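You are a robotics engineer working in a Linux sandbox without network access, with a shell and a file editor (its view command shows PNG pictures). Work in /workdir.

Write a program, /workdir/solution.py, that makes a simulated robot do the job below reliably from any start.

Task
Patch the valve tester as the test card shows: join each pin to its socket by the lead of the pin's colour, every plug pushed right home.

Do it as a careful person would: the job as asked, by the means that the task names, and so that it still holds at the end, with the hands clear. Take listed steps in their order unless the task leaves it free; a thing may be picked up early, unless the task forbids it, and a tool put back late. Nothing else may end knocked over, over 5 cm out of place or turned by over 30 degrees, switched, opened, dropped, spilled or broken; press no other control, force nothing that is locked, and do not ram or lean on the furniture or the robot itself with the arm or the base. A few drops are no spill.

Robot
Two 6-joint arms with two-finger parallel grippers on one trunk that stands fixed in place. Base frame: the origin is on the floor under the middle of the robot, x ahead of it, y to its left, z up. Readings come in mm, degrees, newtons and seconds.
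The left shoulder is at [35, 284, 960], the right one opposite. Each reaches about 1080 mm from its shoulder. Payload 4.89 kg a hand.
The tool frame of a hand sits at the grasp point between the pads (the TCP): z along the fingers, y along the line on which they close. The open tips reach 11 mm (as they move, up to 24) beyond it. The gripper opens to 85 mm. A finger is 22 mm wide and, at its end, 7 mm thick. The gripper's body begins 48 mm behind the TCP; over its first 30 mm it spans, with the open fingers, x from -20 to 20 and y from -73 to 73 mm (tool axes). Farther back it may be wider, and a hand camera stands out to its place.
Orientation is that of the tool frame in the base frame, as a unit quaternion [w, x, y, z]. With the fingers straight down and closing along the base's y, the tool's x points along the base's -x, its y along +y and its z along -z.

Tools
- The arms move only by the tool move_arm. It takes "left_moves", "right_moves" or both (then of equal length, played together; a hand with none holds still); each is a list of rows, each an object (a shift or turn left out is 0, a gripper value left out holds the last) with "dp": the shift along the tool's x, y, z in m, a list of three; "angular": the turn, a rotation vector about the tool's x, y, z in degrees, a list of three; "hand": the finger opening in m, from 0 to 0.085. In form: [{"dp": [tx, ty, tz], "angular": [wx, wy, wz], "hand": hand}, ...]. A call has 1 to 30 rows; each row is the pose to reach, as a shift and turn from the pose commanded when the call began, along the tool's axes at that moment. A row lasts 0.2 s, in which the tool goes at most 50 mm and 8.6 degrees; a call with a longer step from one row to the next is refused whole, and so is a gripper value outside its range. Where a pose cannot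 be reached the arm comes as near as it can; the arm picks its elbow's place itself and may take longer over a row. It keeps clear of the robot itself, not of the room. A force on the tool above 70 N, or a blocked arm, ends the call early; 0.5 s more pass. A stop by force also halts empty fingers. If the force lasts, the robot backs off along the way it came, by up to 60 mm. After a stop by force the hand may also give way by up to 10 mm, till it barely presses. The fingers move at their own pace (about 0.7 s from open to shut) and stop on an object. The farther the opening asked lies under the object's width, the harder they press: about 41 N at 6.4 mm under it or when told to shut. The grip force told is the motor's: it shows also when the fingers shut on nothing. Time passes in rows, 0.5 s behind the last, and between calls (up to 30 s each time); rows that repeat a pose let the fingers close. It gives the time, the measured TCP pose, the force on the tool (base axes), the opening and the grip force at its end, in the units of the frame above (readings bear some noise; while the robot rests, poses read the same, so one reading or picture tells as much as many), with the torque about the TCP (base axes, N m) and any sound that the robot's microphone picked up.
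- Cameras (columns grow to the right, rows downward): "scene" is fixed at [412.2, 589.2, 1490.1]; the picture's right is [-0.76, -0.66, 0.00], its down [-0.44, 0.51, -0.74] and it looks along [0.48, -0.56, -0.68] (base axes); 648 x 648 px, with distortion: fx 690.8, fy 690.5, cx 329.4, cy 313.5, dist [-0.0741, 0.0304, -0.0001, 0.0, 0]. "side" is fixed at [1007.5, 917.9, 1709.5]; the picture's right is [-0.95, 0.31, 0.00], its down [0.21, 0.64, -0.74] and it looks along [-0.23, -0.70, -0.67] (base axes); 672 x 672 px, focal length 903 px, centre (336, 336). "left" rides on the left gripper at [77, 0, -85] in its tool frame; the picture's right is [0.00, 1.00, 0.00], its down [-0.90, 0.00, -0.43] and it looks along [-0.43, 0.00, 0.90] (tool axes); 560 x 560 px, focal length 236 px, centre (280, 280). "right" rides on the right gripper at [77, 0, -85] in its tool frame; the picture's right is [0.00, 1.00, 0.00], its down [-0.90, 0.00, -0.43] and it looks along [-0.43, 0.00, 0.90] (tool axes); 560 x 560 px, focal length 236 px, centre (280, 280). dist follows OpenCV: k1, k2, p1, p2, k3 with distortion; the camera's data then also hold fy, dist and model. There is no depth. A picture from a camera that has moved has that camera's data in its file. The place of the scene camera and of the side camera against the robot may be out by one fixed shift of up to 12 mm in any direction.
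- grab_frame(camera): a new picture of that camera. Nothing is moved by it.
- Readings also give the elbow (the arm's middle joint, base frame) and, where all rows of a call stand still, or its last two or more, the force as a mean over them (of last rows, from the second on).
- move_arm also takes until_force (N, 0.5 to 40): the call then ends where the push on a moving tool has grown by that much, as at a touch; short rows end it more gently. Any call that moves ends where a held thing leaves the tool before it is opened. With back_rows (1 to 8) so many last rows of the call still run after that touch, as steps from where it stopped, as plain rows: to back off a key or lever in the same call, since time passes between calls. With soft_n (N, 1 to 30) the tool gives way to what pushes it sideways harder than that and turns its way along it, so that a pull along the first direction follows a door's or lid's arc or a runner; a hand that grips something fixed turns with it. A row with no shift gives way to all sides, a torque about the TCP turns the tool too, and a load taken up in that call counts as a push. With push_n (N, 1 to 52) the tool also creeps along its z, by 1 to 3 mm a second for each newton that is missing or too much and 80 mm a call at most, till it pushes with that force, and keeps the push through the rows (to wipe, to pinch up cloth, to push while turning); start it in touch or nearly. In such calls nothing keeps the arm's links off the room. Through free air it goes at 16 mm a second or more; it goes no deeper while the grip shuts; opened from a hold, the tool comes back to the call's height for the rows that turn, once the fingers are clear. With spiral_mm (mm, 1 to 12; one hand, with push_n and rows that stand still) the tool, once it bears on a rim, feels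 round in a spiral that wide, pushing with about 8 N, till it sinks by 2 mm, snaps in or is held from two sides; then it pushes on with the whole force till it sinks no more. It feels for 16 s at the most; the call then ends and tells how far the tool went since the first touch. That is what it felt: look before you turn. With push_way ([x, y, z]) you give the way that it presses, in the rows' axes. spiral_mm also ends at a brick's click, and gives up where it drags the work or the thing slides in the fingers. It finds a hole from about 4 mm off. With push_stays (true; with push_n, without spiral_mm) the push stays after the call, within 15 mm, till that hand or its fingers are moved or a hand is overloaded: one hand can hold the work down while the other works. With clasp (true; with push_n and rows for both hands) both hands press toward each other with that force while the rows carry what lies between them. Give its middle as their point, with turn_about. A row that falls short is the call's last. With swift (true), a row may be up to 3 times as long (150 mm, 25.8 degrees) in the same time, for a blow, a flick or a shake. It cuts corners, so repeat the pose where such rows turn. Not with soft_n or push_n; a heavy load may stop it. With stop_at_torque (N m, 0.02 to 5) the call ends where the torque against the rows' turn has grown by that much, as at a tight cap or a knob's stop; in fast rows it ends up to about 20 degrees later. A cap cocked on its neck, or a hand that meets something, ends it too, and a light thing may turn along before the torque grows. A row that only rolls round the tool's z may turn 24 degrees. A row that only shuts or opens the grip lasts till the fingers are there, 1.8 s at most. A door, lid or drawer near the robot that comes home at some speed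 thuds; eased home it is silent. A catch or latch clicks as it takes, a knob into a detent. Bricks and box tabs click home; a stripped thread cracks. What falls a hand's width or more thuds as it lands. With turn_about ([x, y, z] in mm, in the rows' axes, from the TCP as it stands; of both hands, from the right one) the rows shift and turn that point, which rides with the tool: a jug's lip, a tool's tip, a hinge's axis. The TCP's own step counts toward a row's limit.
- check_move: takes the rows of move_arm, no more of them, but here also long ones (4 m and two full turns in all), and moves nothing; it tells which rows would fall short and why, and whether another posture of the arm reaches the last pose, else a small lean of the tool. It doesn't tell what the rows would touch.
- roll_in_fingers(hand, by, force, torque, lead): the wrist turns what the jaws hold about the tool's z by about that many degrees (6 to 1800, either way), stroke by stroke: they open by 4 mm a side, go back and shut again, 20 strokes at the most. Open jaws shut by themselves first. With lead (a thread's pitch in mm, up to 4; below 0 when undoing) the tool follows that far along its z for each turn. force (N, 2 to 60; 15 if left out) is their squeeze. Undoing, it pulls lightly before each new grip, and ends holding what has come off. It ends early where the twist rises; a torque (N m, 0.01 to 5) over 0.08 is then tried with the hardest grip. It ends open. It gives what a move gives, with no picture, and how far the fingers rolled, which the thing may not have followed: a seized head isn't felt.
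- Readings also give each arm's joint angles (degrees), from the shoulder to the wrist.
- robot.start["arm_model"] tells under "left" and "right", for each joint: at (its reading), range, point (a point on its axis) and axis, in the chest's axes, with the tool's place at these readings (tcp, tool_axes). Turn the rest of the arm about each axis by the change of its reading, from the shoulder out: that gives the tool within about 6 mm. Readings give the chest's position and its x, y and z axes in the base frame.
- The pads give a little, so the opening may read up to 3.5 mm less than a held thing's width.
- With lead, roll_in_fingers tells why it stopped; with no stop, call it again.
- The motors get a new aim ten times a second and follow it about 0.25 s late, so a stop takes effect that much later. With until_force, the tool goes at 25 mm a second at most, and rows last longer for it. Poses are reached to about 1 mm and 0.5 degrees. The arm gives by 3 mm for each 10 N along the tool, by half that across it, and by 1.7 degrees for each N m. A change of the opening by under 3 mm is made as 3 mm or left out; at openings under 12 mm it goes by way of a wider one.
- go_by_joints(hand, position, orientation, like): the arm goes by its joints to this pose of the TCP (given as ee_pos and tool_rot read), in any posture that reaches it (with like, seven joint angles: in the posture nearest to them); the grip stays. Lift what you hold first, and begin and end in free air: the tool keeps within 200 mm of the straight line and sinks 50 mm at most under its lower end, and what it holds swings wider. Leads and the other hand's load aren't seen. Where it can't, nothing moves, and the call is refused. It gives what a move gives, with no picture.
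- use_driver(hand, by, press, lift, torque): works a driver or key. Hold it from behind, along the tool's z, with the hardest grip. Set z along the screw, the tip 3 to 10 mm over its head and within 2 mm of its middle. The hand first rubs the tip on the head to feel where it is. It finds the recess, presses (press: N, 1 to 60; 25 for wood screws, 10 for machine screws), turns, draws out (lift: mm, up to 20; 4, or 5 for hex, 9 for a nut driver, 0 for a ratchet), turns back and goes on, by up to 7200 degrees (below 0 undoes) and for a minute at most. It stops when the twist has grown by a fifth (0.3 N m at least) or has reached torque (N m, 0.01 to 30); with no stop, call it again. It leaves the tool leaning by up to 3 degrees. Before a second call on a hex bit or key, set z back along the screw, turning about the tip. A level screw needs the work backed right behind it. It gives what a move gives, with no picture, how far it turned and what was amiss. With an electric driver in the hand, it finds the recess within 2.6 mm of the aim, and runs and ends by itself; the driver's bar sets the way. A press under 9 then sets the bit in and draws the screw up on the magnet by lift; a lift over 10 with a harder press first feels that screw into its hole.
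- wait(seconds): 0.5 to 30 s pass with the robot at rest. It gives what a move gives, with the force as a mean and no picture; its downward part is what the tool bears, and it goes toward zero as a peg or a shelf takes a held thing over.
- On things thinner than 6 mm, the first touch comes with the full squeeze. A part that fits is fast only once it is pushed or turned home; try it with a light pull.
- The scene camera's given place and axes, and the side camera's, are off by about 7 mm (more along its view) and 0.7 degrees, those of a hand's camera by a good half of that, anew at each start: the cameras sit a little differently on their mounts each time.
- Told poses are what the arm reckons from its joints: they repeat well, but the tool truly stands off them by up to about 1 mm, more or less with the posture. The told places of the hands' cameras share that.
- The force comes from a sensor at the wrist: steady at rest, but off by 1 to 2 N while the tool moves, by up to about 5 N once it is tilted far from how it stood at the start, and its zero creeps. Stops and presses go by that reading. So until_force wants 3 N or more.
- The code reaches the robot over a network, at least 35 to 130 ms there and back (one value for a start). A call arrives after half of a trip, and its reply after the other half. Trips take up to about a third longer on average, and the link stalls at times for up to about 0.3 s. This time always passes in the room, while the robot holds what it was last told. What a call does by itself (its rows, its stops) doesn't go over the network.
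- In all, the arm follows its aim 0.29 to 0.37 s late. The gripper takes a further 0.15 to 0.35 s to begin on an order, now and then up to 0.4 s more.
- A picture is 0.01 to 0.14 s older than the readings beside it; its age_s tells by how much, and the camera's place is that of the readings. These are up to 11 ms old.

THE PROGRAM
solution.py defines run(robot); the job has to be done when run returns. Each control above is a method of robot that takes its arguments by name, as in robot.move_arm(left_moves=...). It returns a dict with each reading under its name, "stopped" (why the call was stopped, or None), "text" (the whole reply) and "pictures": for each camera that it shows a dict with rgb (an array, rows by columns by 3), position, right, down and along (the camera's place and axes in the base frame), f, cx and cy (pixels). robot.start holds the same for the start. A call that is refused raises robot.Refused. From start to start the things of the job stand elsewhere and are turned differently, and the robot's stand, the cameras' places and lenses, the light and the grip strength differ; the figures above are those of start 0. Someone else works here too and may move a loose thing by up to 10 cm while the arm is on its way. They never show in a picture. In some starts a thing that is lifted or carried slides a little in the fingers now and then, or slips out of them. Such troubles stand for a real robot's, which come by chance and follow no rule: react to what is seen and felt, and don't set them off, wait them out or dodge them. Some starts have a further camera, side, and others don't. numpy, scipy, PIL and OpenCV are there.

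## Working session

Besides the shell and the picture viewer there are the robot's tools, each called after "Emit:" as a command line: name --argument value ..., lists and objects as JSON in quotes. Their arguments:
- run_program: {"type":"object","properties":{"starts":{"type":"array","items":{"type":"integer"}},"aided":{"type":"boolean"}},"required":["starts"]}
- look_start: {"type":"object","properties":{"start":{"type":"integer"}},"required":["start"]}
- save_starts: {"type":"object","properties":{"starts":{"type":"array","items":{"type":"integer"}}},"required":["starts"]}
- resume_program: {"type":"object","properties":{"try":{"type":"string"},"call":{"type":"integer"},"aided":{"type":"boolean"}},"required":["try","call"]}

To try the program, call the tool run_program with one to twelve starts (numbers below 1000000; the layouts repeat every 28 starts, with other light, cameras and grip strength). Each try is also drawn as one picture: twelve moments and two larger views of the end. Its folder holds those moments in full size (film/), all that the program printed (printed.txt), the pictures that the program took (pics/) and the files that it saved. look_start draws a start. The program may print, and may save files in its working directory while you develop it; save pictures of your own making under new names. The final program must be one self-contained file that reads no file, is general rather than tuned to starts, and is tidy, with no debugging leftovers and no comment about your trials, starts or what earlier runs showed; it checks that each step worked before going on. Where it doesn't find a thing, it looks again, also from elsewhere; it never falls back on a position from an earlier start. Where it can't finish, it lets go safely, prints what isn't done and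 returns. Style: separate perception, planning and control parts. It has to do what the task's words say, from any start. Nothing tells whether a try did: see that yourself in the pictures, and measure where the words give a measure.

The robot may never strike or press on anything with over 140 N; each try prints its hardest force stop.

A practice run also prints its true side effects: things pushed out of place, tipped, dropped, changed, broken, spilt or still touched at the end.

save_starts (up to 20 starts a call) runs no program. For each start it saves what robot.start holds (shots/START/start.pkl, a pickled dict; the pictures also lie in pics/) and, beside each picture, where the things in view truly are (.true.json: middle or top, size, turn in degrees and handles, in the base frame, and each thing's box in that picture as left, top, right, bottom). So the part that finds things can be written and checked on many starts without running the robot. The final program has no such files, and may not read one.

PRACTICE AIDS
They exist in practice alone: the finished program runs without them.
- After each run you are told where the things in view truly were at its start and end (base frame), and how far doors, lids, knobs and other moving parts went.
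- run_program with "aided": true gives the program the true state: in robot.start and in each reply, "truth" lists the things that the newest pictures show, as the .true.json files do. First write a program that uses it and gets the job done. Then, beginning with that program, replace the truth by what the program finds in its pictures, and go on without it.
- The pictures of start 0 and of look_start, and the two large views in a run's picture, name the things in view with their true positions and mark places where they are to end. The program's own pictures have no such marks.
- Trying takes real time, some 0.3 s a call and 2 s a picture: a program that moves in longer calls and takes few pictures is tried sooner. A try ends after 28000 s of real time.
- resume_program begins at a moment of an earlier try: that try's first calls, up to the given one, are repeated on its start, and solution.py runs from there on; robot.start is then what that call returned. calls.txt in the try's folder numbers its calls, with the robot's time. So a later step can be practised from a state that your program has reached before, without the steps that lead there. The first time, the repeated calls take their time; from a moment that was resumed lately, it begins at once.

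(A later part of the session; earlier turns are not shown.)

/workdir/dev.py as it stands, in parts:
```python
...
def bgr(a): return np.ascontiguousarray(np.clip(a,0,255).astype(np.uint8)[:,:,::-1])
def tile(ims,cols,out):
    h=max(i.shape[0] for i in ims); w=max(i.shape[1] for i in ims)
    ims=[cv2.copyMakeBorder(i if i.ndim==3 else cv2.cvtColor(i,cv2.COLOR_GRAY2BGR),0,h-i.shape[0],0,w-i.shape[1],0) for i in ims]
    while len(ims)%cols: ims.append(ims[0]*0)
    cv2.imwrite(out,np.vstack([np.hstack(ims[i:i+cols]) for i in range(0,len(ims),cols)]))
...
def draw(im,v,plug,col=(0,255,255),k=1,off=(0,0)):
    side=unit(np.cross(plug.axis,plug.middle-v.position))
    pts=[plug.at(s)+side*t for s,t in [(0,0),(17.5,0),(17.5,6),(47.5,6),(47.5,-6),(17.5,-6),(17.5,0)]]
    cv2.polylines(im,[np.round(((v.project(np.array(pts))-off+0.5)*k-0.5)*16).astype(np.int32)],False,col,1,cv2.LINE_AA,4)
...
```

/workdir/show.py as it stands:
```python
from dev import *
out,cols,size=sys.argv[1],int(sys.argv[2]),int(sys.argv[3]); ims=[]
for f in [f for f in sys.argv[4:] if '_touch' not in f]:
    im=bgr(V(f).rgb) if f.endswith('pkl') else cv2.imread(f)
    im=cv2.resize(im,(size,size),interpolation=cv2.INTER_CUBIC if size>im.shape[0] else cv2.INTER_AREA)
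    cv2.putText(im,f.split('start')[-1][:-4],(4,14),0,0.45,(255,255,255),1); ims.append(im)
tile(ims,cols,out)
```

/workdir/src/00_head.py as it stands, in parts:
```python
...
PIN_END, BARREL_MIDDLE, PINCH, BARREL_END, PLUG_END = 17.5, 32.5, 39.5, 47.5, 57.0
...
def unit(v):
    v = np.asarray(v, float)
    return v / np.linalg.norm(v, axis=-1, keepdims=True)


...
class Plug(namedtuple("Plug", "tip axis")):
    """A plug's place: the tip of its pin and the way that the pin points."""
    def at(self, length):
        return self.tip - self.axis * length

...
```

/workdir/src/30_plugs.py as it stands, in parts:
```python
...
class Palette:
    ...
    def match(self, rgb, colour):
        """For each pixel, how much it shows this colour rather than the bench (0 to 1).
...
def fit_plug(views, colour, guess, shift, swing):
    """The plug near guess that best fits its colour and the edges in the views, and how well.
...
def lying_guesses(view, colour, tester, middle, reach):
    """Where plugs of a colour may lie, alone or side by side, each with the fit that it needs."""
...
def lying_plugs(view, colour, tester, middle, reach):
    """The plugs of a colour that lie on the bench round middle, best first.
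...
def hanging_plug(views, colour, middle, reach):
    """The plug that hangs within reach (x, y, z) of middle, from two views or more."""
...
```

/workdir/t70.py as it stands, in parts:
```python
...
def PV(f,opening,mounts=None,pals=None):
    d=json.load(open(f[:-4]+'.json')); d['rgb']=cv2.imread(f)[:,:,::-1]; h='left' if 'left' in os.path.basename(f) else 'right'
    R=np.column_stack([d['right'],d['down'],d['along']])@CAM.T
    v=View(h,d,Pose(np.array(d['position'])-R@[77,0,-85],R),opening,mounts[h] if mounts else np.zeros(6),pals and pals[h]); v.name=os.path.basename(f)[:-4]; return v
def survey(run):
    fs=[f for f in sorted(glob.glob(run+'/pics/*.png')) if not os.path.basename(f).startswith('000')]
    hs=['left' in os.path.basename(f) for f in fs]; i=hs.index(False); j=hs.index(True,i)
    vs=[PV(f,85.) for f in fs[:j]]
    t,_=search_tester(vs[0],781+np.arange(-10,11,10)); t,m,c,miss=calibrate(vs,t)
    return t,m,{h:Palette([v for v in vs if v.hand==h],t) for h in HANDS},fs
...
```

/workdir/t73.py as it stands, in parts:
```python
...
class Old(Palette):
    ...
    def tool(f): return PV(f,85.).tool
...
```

View /workdir/v/a.png

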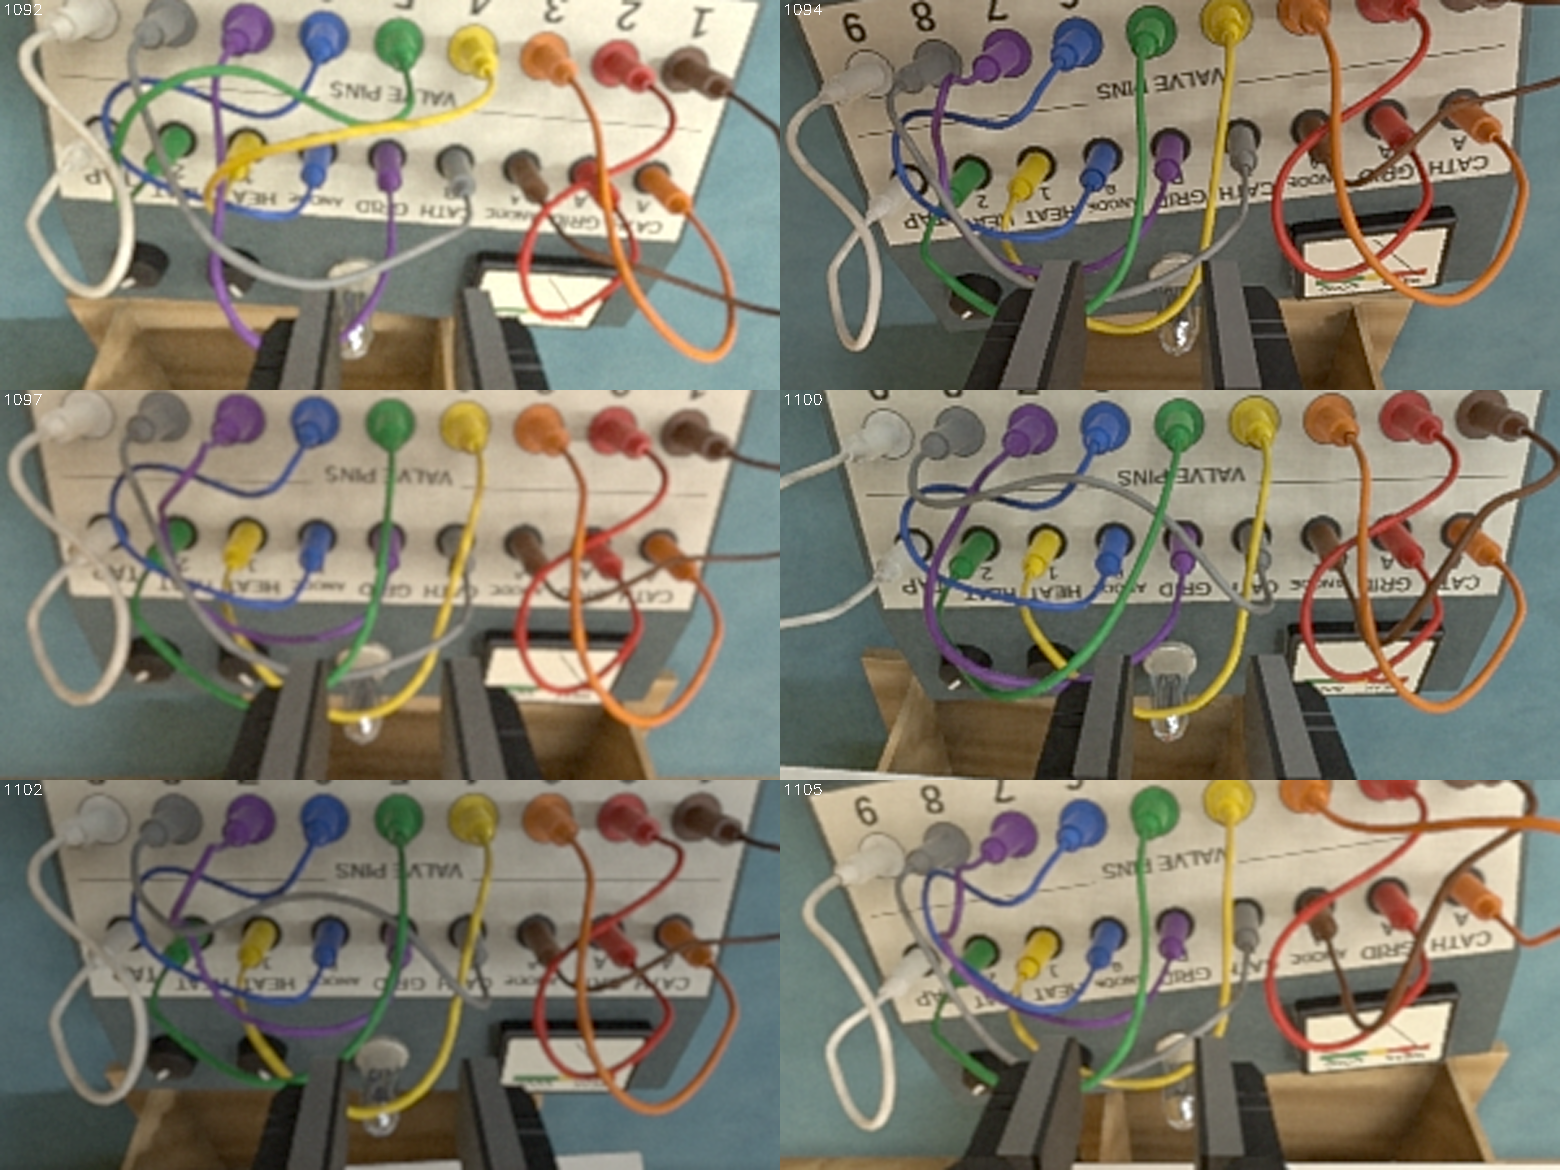

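View /workdir/v/b.png

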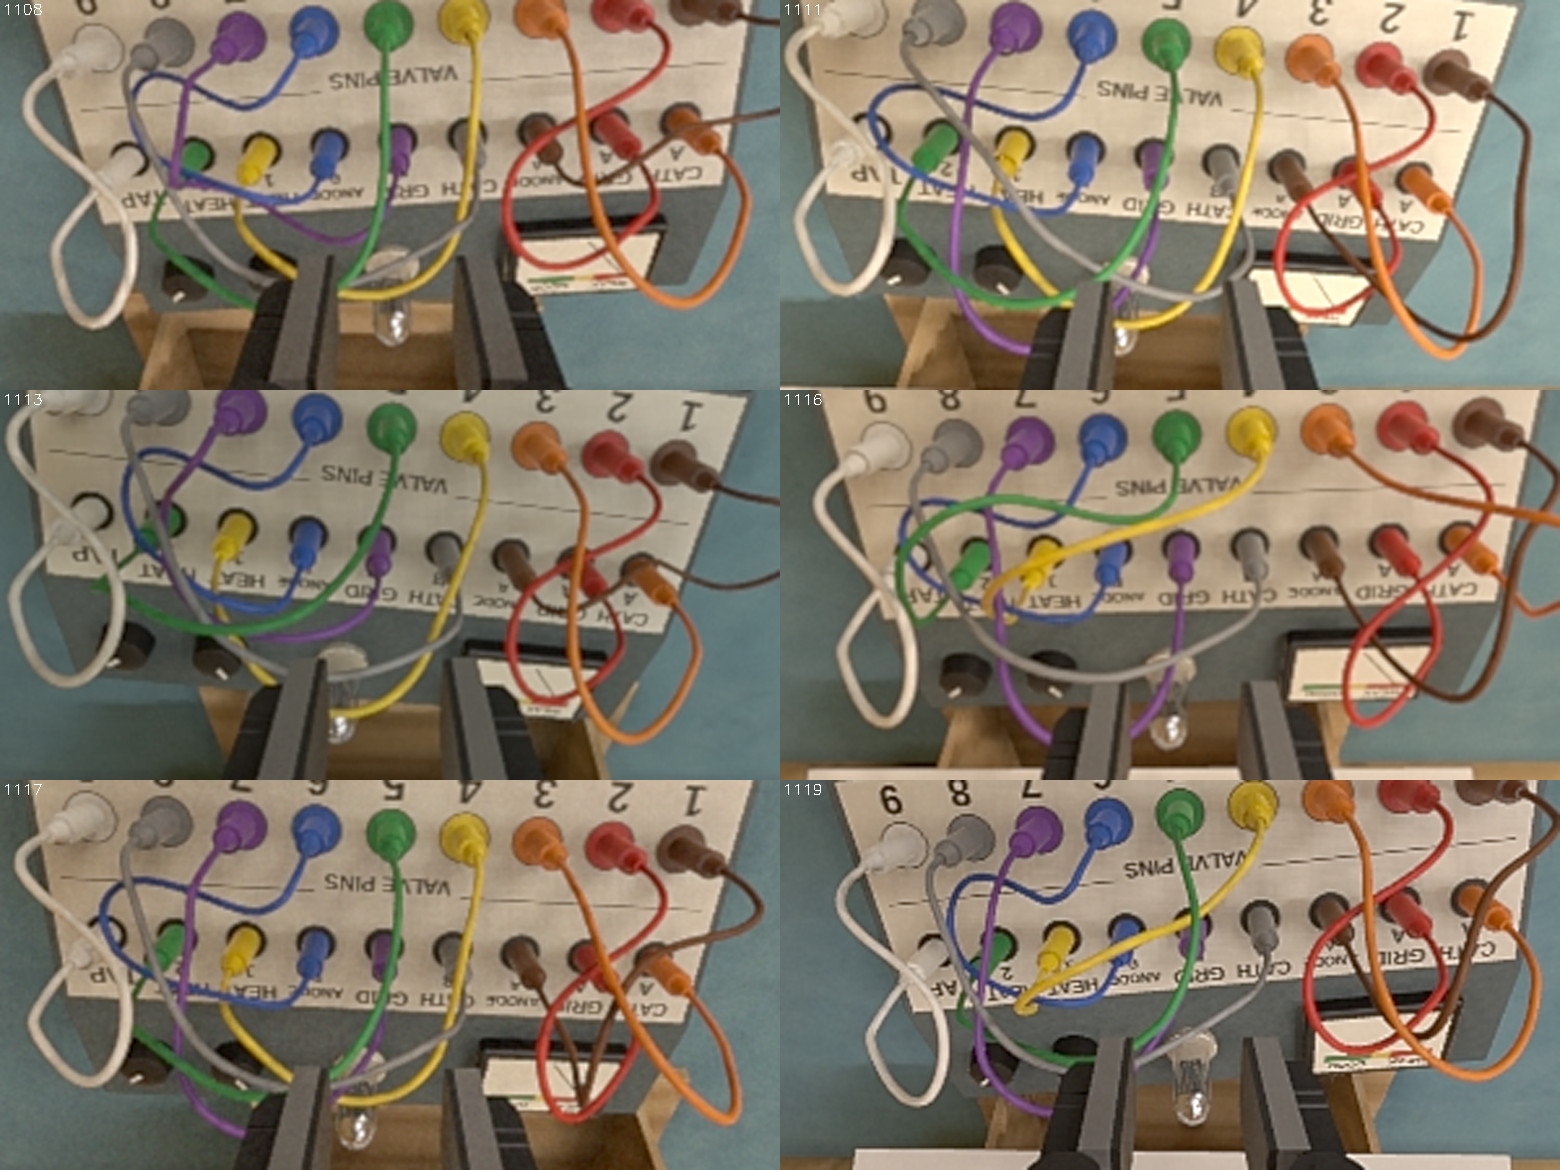

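```bash
cd /workdir && p=runs/036_start1105/pics; python show.py v/a.png 4 400 $p/{627_left,630_left,642_right,644_right,647_right,649_right,679_right,681_right,832_left,836_left,848_right,850_right}.png; p=runs/036_start1113/pics; python show.py v/b.png 4 400 $p/{484_left,500_right,508_right,556_left,558_left,568_left,577_left,579_left,581_left,597_right,599_right,605_right}.png
```

```text
(no output)
```

View /workdir/v/a.png

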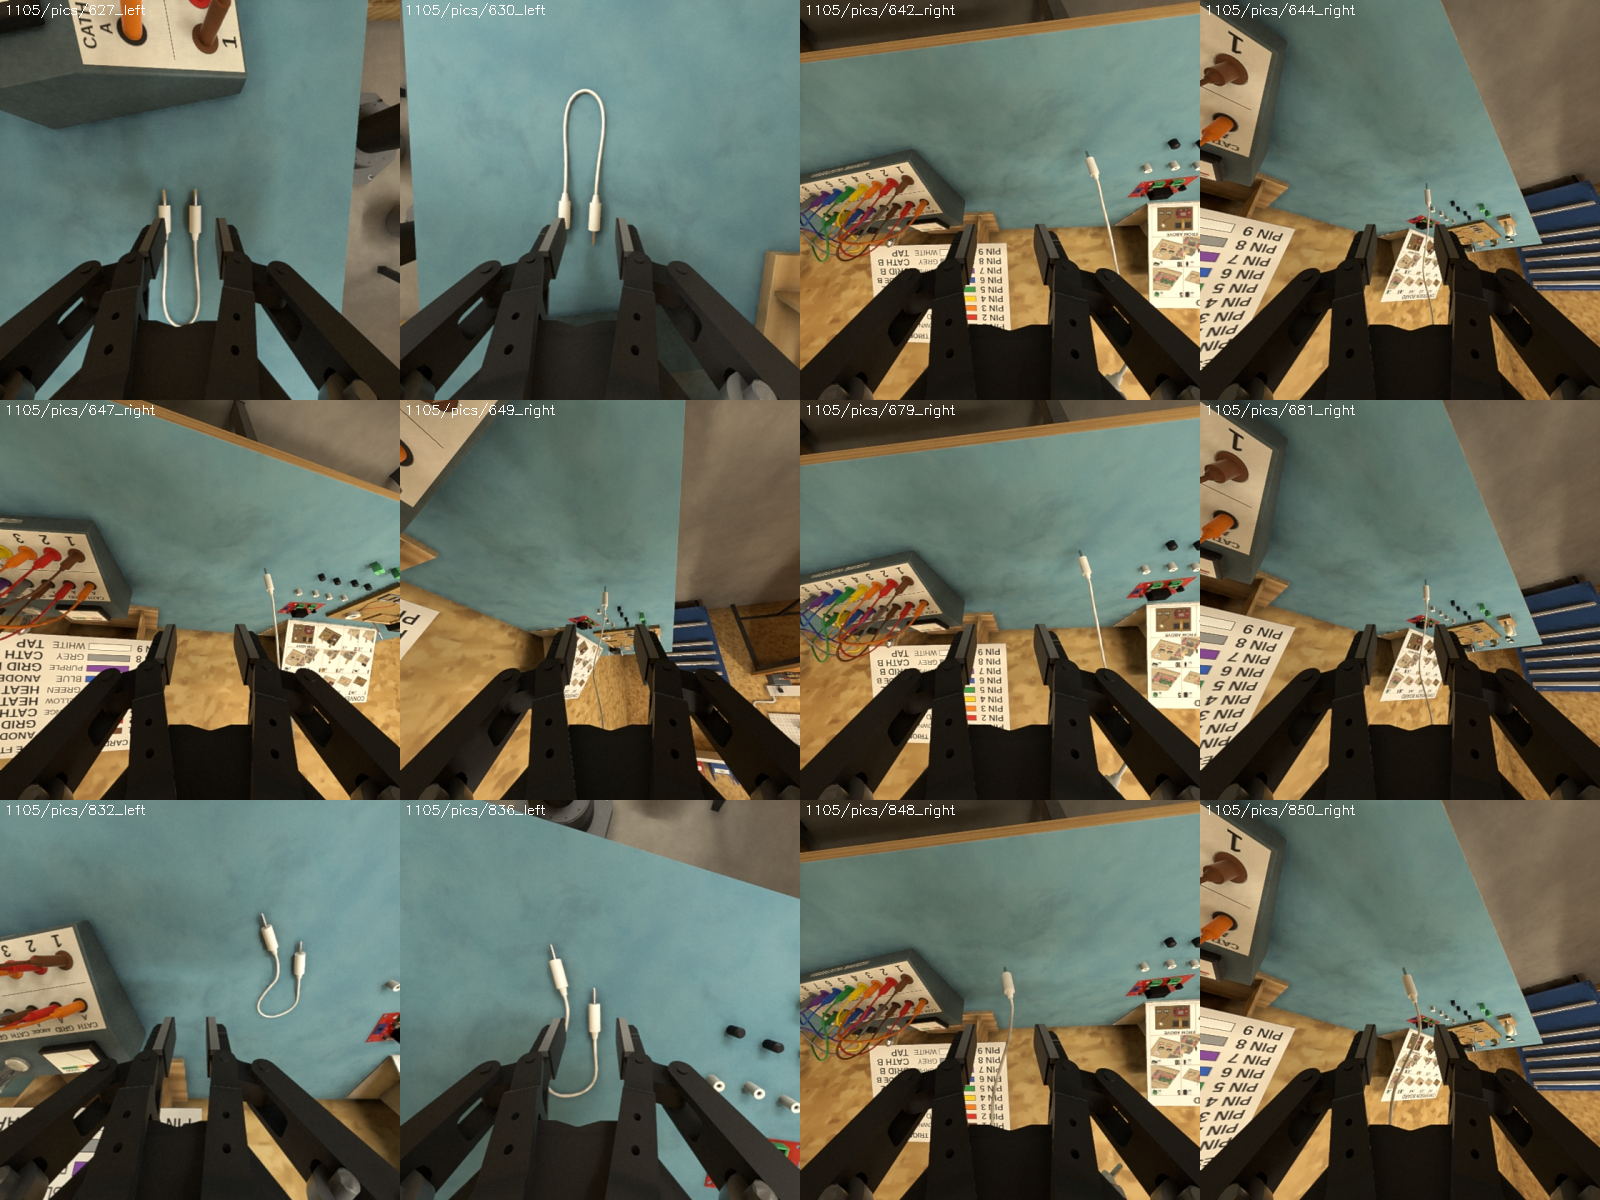

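View /workdir/v/b.png

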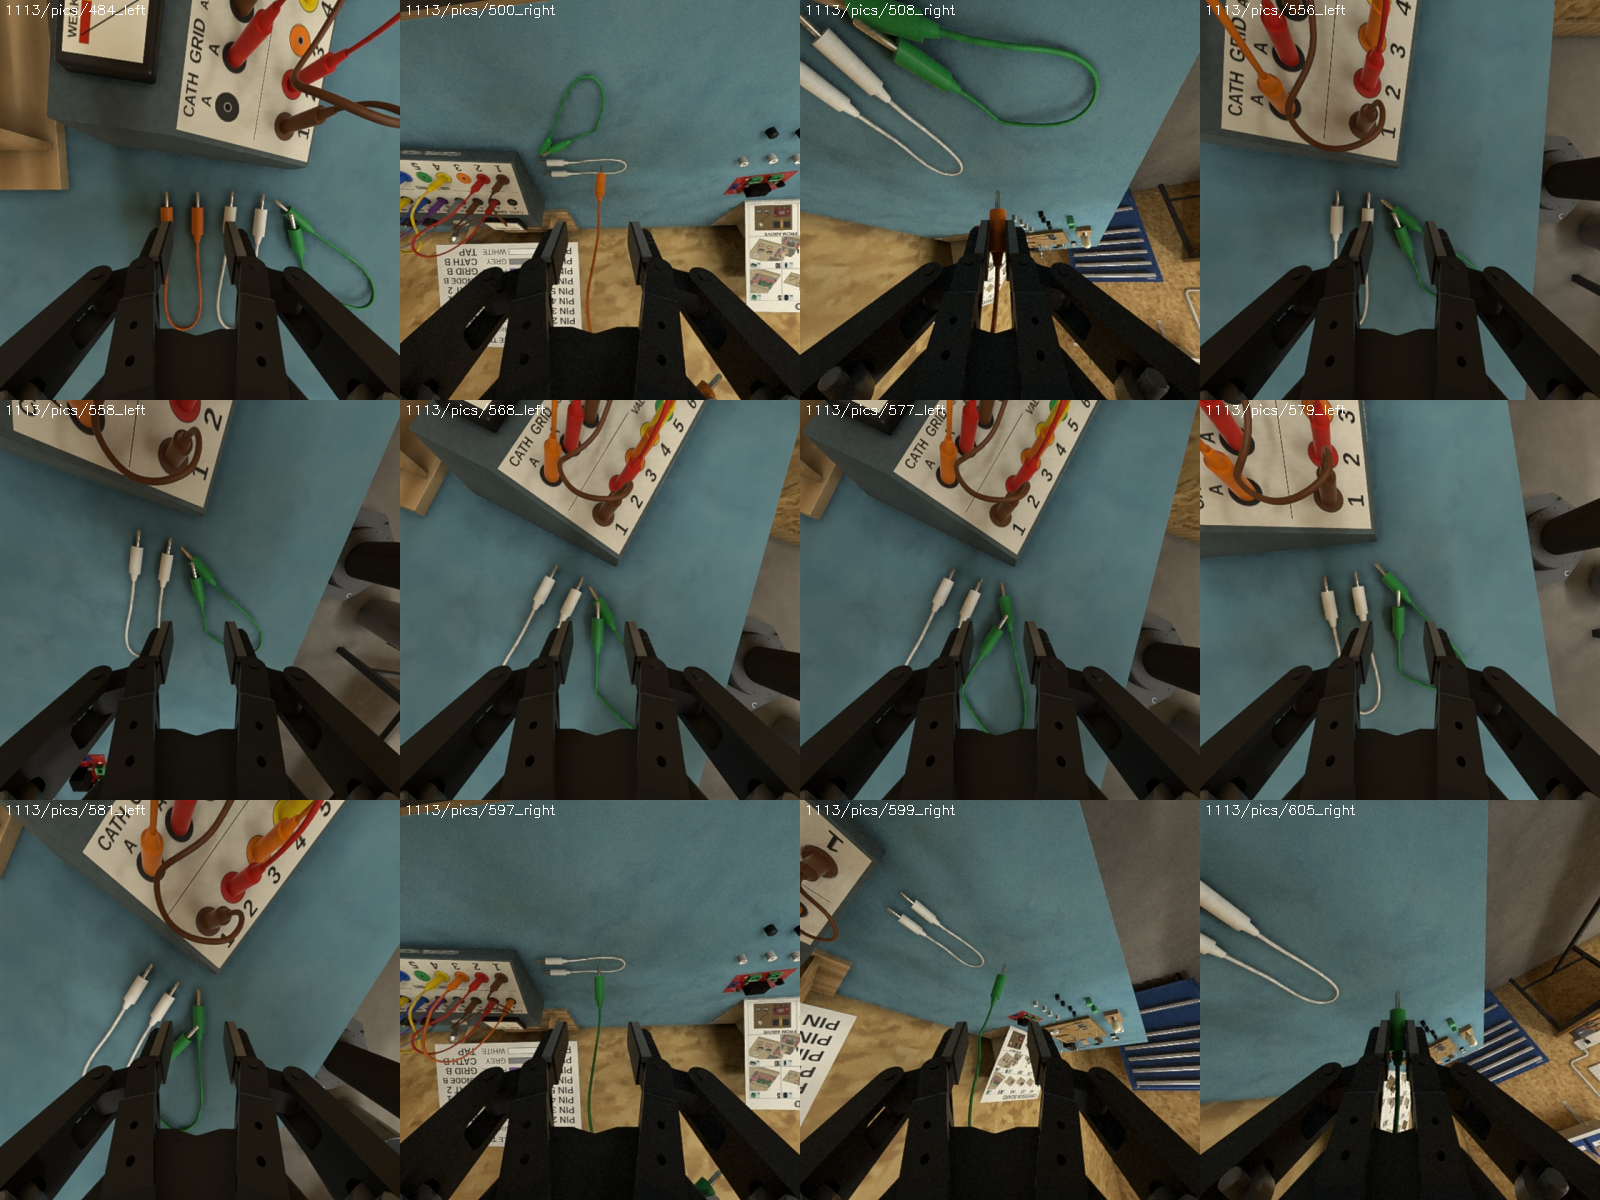

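```bash
cd /workdir && p=runs/036_start1113/pics; python show.py v/b.png 3 500 $p/{043_right,036_left,303_right,344_left,358_right,360_right}.png; cat > t75.py <<'E'
from t70 import *
np.set_printoptions(precision=2)
run='runs/036_start1105'; t,m,pals,fs=survey(run); print(t.origin)
for a,b in ((642,644),(647,649),(679,681),(733,735),(848,850)):
    vs=[PV(f'{run}/pics/{n}_right.png',45.,m,pals) for n in (a,b)]
    mid=vs[0].tool.p+vs[0].tool.R@(unit([-0.3,0,0.95])*220+[77,0,-85])
    for reach in ((70,70,55),(150,150,80)):
        t0=time.time(); p,fit=hanging_plug(vs,'white',mid,reach); print(a,mid,reach,p and (p.middle-mid,p.axis),'%.2f'%fit,'%.1fs'%(time.time()-t0))
print(PV(f'{run}/pics/630_left.png',38.,m,pals).tool)
E
python t75.py; ls runs/036_start1105/film runs/036_start1113/film
```

```text
[789.78 -32.32 782.98]
642 [709.42 280.61 829.98] (70, 70, 55) None 0.00 0.2s
642 [709.42 280.61 829.98] (150, 150, 80) (array([-127.18,   54.63,  -75.92]), array([ 0.18,  0.01, -0.98])) 0.29 1.4s
647 [709.45 281.88 830.67] (70, 70, 55) None 0.00 0.2s
647 [709.45 281.88 830.67] (150, 150, 80) (array([-135.11,  -31.79,  -41.99]), array([ 0.3 , -0.21, -0.93])) 0.30 1.4s
679 [707.13 281.8  830.03] (70, 70, 55) None 0.00 0.2s
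679 [707.13 281.8  830.03] (150, 150, 80) (array([-127.27,   71.41,  -68.19]), array([ 0.25, -0.09, -0.96])) 0.30 1.4s
733 [712.53 278.37 830.5 ] (70, 70, 55) None 0.00 0.2s
733 [712.53 278.37 830.5 ] (150, 150, 80) (array([ 35.33, 125.29, -52.3 ]), array([-0.06, -0.04, -1.  ])) 0.68 1.4s
848 [708.82 282.62 833.89] (70, 70, 55) (array([-4.31,  5.56, 10.34]), array([ 0.21, -0.12, -0.97])) 0.73 0.6s
848 [708.82 282.62 833.89] (150, 150, 80) (array([-4.31,  5.56, 10.34]), array([ 0.21, -0.12, -0.97])) 0.73 1.4s
Pose(p=array([809.46, 251.77, 826.18]), R=array([[-0.05,  1.  , -0.02],
       [ 0.94,  0.05,  0.34],
       [ 0.34, -0.  , -0.94]]))
runs/036_start1105/film:
00_0s.png
01_52s.png
02_104s.png
03_193s.png
04_320s.png
05_498s.png
06_712s.png
07_987s.png
08_1232s.png
09_1519s.png
10_1775s.png
11_2098s.png

runs/036_start1113/film:
00_0s.png
01_36s.png
02_101s.png
03_157s.png
04_243s.png
05_394s.png
06_549s.png
07_859s.png
08_1008s.png
09_1191s.png
10_1466s.png
11_1659s.png
```

View /workdir/v/b.png

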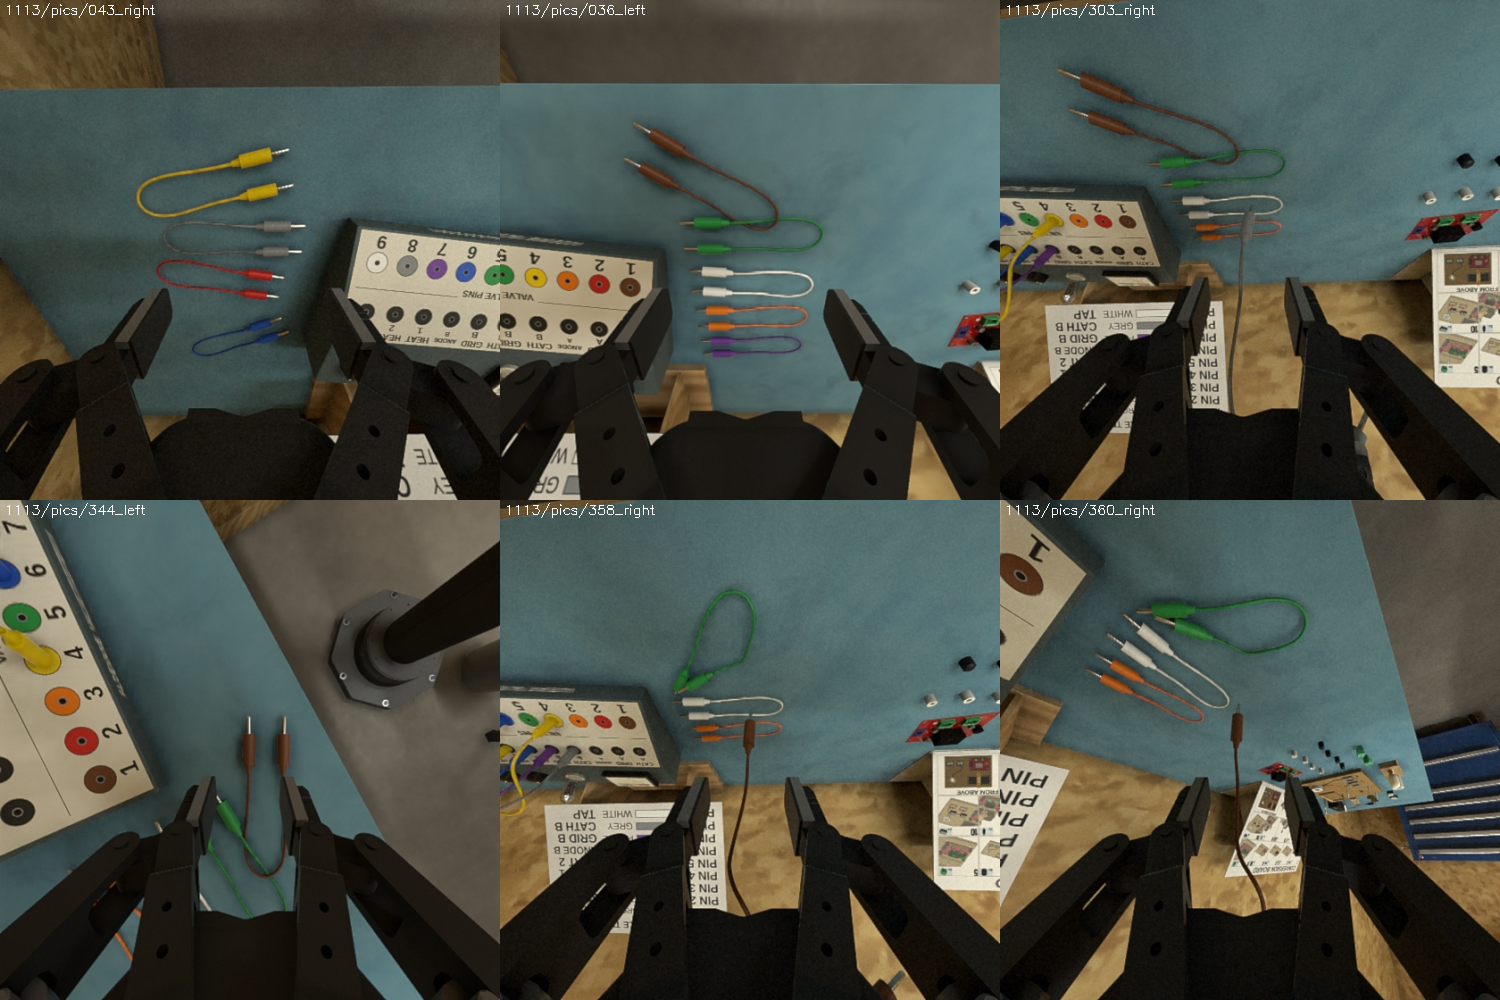

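```bash
cd /workdir && grep -n "def waiting_leads" -B32 -A45 src/35_room.py; grep -n "def waiting_for" -A22 src/55_plan.py; cat > t76.py <<'E'
from t70 import *
np.set_printoptions(precision=2)
run='runs/036_start1105'; t,m,pals,fs=survey(run); ims=[]
for n in (627,630):
    v=PV(f'{run}/pics/{n}_left.png',38.,m,pals); mid=np.array([810,230,746.])
    im=cv2.resize(bgr(v.rgb),None,fx=4,fy=4,interpolation=cv2.INTER_CUBIC)
    print(n,'guesses',[(g.middle,g.axis) for g,_ in lying_guesses(v,'white',t,mid,150)])
    for f in lying_plugs(v,'white',t,mid,150):
        print(n,'%.2f'%f.fit,f.plug.middle,f.plug.axis,'%.2f'%f.level); draw(im,v,f.plug,k=4)
        r=Plug(f.plug.at(2*BARREL_MIDDLE),-f.plug.axis); print('    turned %.2f'%fit_plug([v],'white',r,(2,2,.01),(5,.01))[1])
    ims+=[im[900:1500,800:1300],cv2.resize((v.match('white')*255).astype(np.uint8),None,fx=4,fy=4,interpolation=0)[900:1500,800:1300]]
tile(ims,4,'v/a.png')
E
python t76.py
```

```text
116-    """Where the bare bench ends at its front and at its right, as x and y."""
117-    step = 4.0
118-    xs, ys = np.arange(400, 1100, step), np.arange(-1000, 600, step)
119-    grid = level_grid(xs, ys, tester.bench)
120-    bare = np.max([view.sample(grid, view.clear() - view.solid())
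121-                   for view in views], axis=0) > 0.5
122-    return (float(xs[np.argmax(bare.sum(axis=1) * step > 200)]),
123-            float(ys[np.argmax(bare.sum(axis=0) * step > 100)]))
124-
125-
126-def covered_leads(view, leads, height):
127-    """Pairs (lower, upper) of those leads (colour: plugs) that lie across each other."""
128-    offsets = np.arange(-320, 321.0)
129-    grid = level_grid(view.tool.p[0] + offsets, view.tool.p[1] + offsets, height + 3)
130-
131-    def parts(mask, plugs):
132-        labels = cv2.connectedComponents(mask.astype(np.uint8))[1]
133-        cells = [np.round(plug.middle - grid[0, 0])[:2].clip(0, 640).astype(int) for plug in plugs]
134-        return labels, [labels[i, j] for i, j in cells]
135-
136-    shown = {colour: view.sample(grid, view.match(colour)) > 0.4 for colour in leads}
137-    bodies, broken = {}, []
138-    for colour, plugs in leads.items():
139-        labels, own = parts(shown[colour], plugs)
140-        body = np.isin(labels, [label for label in own if label])
141-        bodies[colour] = cv2.dilate(body.astype(np.uint8), np.ones((5, 5))) > 0
142-        if len(set(own)) == 2 and all(own):
143-            broken.append(colour)
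144-    return {(colour, other) for colour in broken for other in leads if other != colour
145-            and len(set(parts(shown[colour] | bodies[other], leads[colour])[1])) == 1}
146-
147-
148:def waiting_leads(views, leads, height):
149-    """Pairs (lead, lead that should be lifted before it): the upper first, or else the freer."""
150-    pairs = {pair for view in views for pair in covered_leads(view, leads, height)}
151-    crowding = {colour: max(hemmed_in(best_view(views, plugs), plug) for plug in plugs)
152-                for colour, plugs in leads.items()}
153-    return {(lower, upper) for lower, upper in pairs
154-            if (upper, lower) not in pairs or crowding[upper] < crowding[lower] + 0.15}
155-
156-
483:    def waiting_for(self, colour, marks):
484-        """Pairs (lead, this lead) for the pins that have to stay free if this lead needs a detour."""
485-        _, _, (_, _, (_, column)) = self.sharing(dict.fromkeys(HANDS, BEST_GRIP), marks)
486-        low, high = sorted((column, marks[1][1]))
487-        return {(other, colour) for other in PIN_ROW[low:high + 1] if other != colour}
488-
489-    def sheddings(self, hand, pose):
490-        """Ways to draw back fingers on which a lead hangs.
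491-
492-        They slacken it, point at one part of the panel or another, and rise out of the wiring.
493-        """
494-        tester, turns = self.tester, []
495-        for row, column in ((0.5, 4), (0, 0), (0, 8), (1, 0), (1, 8)):
496-            toward = unit(tester.socket(row, column) + tester.normal * 30 - pose.p)
497-            turning = rotation_vector(turn_between(pose.R[:, 2], toward))
498-            turns.append(turn(unit(turning), min(np.linalg.norm(turning) + 10, 30)) @ pose.R)
499-        outward = tester.uphill * (GATE if (pose.p - tester.origin) @ tester.uphill > 0 else -GATE)
500-        ways = [(pose.R, tester.normal * 40 + outward), (pose.R, tester.normal * 80)]
501-        for axes, shift in ways + [(axes, UP * 20 - axes[:, 2] * 80) for axes in turns]:
502-            eased = Pose(pose.p + pose.R[:, 2] * 10, axes)
503-            drawn = shifted(eased, shift)
504-            risen = shifted(drawn, UP * max(0.0, HIGH - tester.height(drawn.p)) - EX * 20)
505-            way = [{hand: eased}, {hand: drawn}, {hand: risen}]
627 guesses [(array([778.  , 240.  , 746.48]), array([ 0.1 , -0.99,  0.  ])), (array([808.  , 256.  , 746.48]), array([-0.1 ,  0.99,  0.  ])), (array([778.  , 274.  , 746.48]), array([0.31, 0.95, 0.  ])), (array([772.  , 334.  , 746.48]), array([-0.1 ,  0.99,  0.  ])), (array([774.  , 292.  , 746.48]), array([-0.31,  0.95,  0.  ]))]
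627 0.54 [809.52 256.79 746.48] [-0.06  1.   -0.  ] 0.70
    turned 0.51
630 guesses [(array([810.  , 254.  , 746.48]), array([-0.1 , -0.99,  0.  ])), (array([778.  , 258.  , 746.48]), array([ 0.1 , -0.99,  0.  ])), (array([778.  , 370.  , 746.48]), array([0.1 , 0.99, 0.  ]))]
630 0.67 [810.25 255.8  746.48] [-0. -1. -0.] 0.72
    turned 0.56
```

View /workdir/v/a.png

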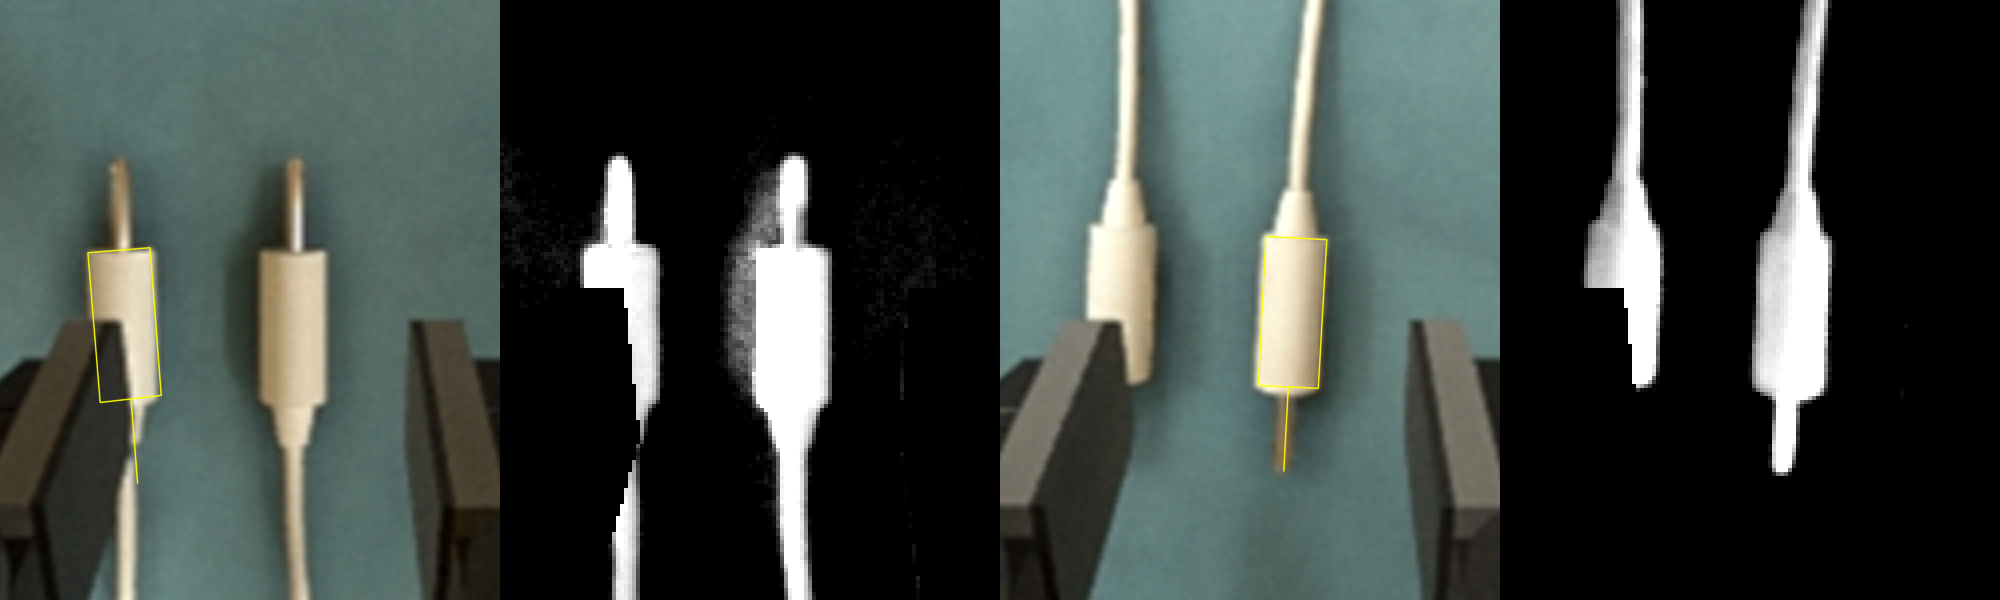

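```bash
cd /workdir && cmp solution.py old/solution_035.py && echo same && wc -l solution.py && python -m py_compile solution.py && echo compiled && grep -n -i -E "open\(|pickle|truth|imwrite|\.save|trial|start [0-9]|debug|TODO" solution.py; ls runs | tail -15
```

```text
same
2342 solution.py
compiled
897:    field, *trials = (cv2.GaussianBlur(word, (0, 0), 1.2) for word in
899:    return max(cv2.matchTemplate(field, trial, cv2.TM_CCOEFF_NORMED).max() for trial in trials
900:               if trial.shape[1] <= field.shape[1])
034_start1090
034_start1091
035_start1091
036_start1092
036_start1094
036_start1097
036_start1100
036_start1102
036_start1105
036_start1108
036_start1111
036_start1113
036_start1116
036_start1117
036_start1119
```

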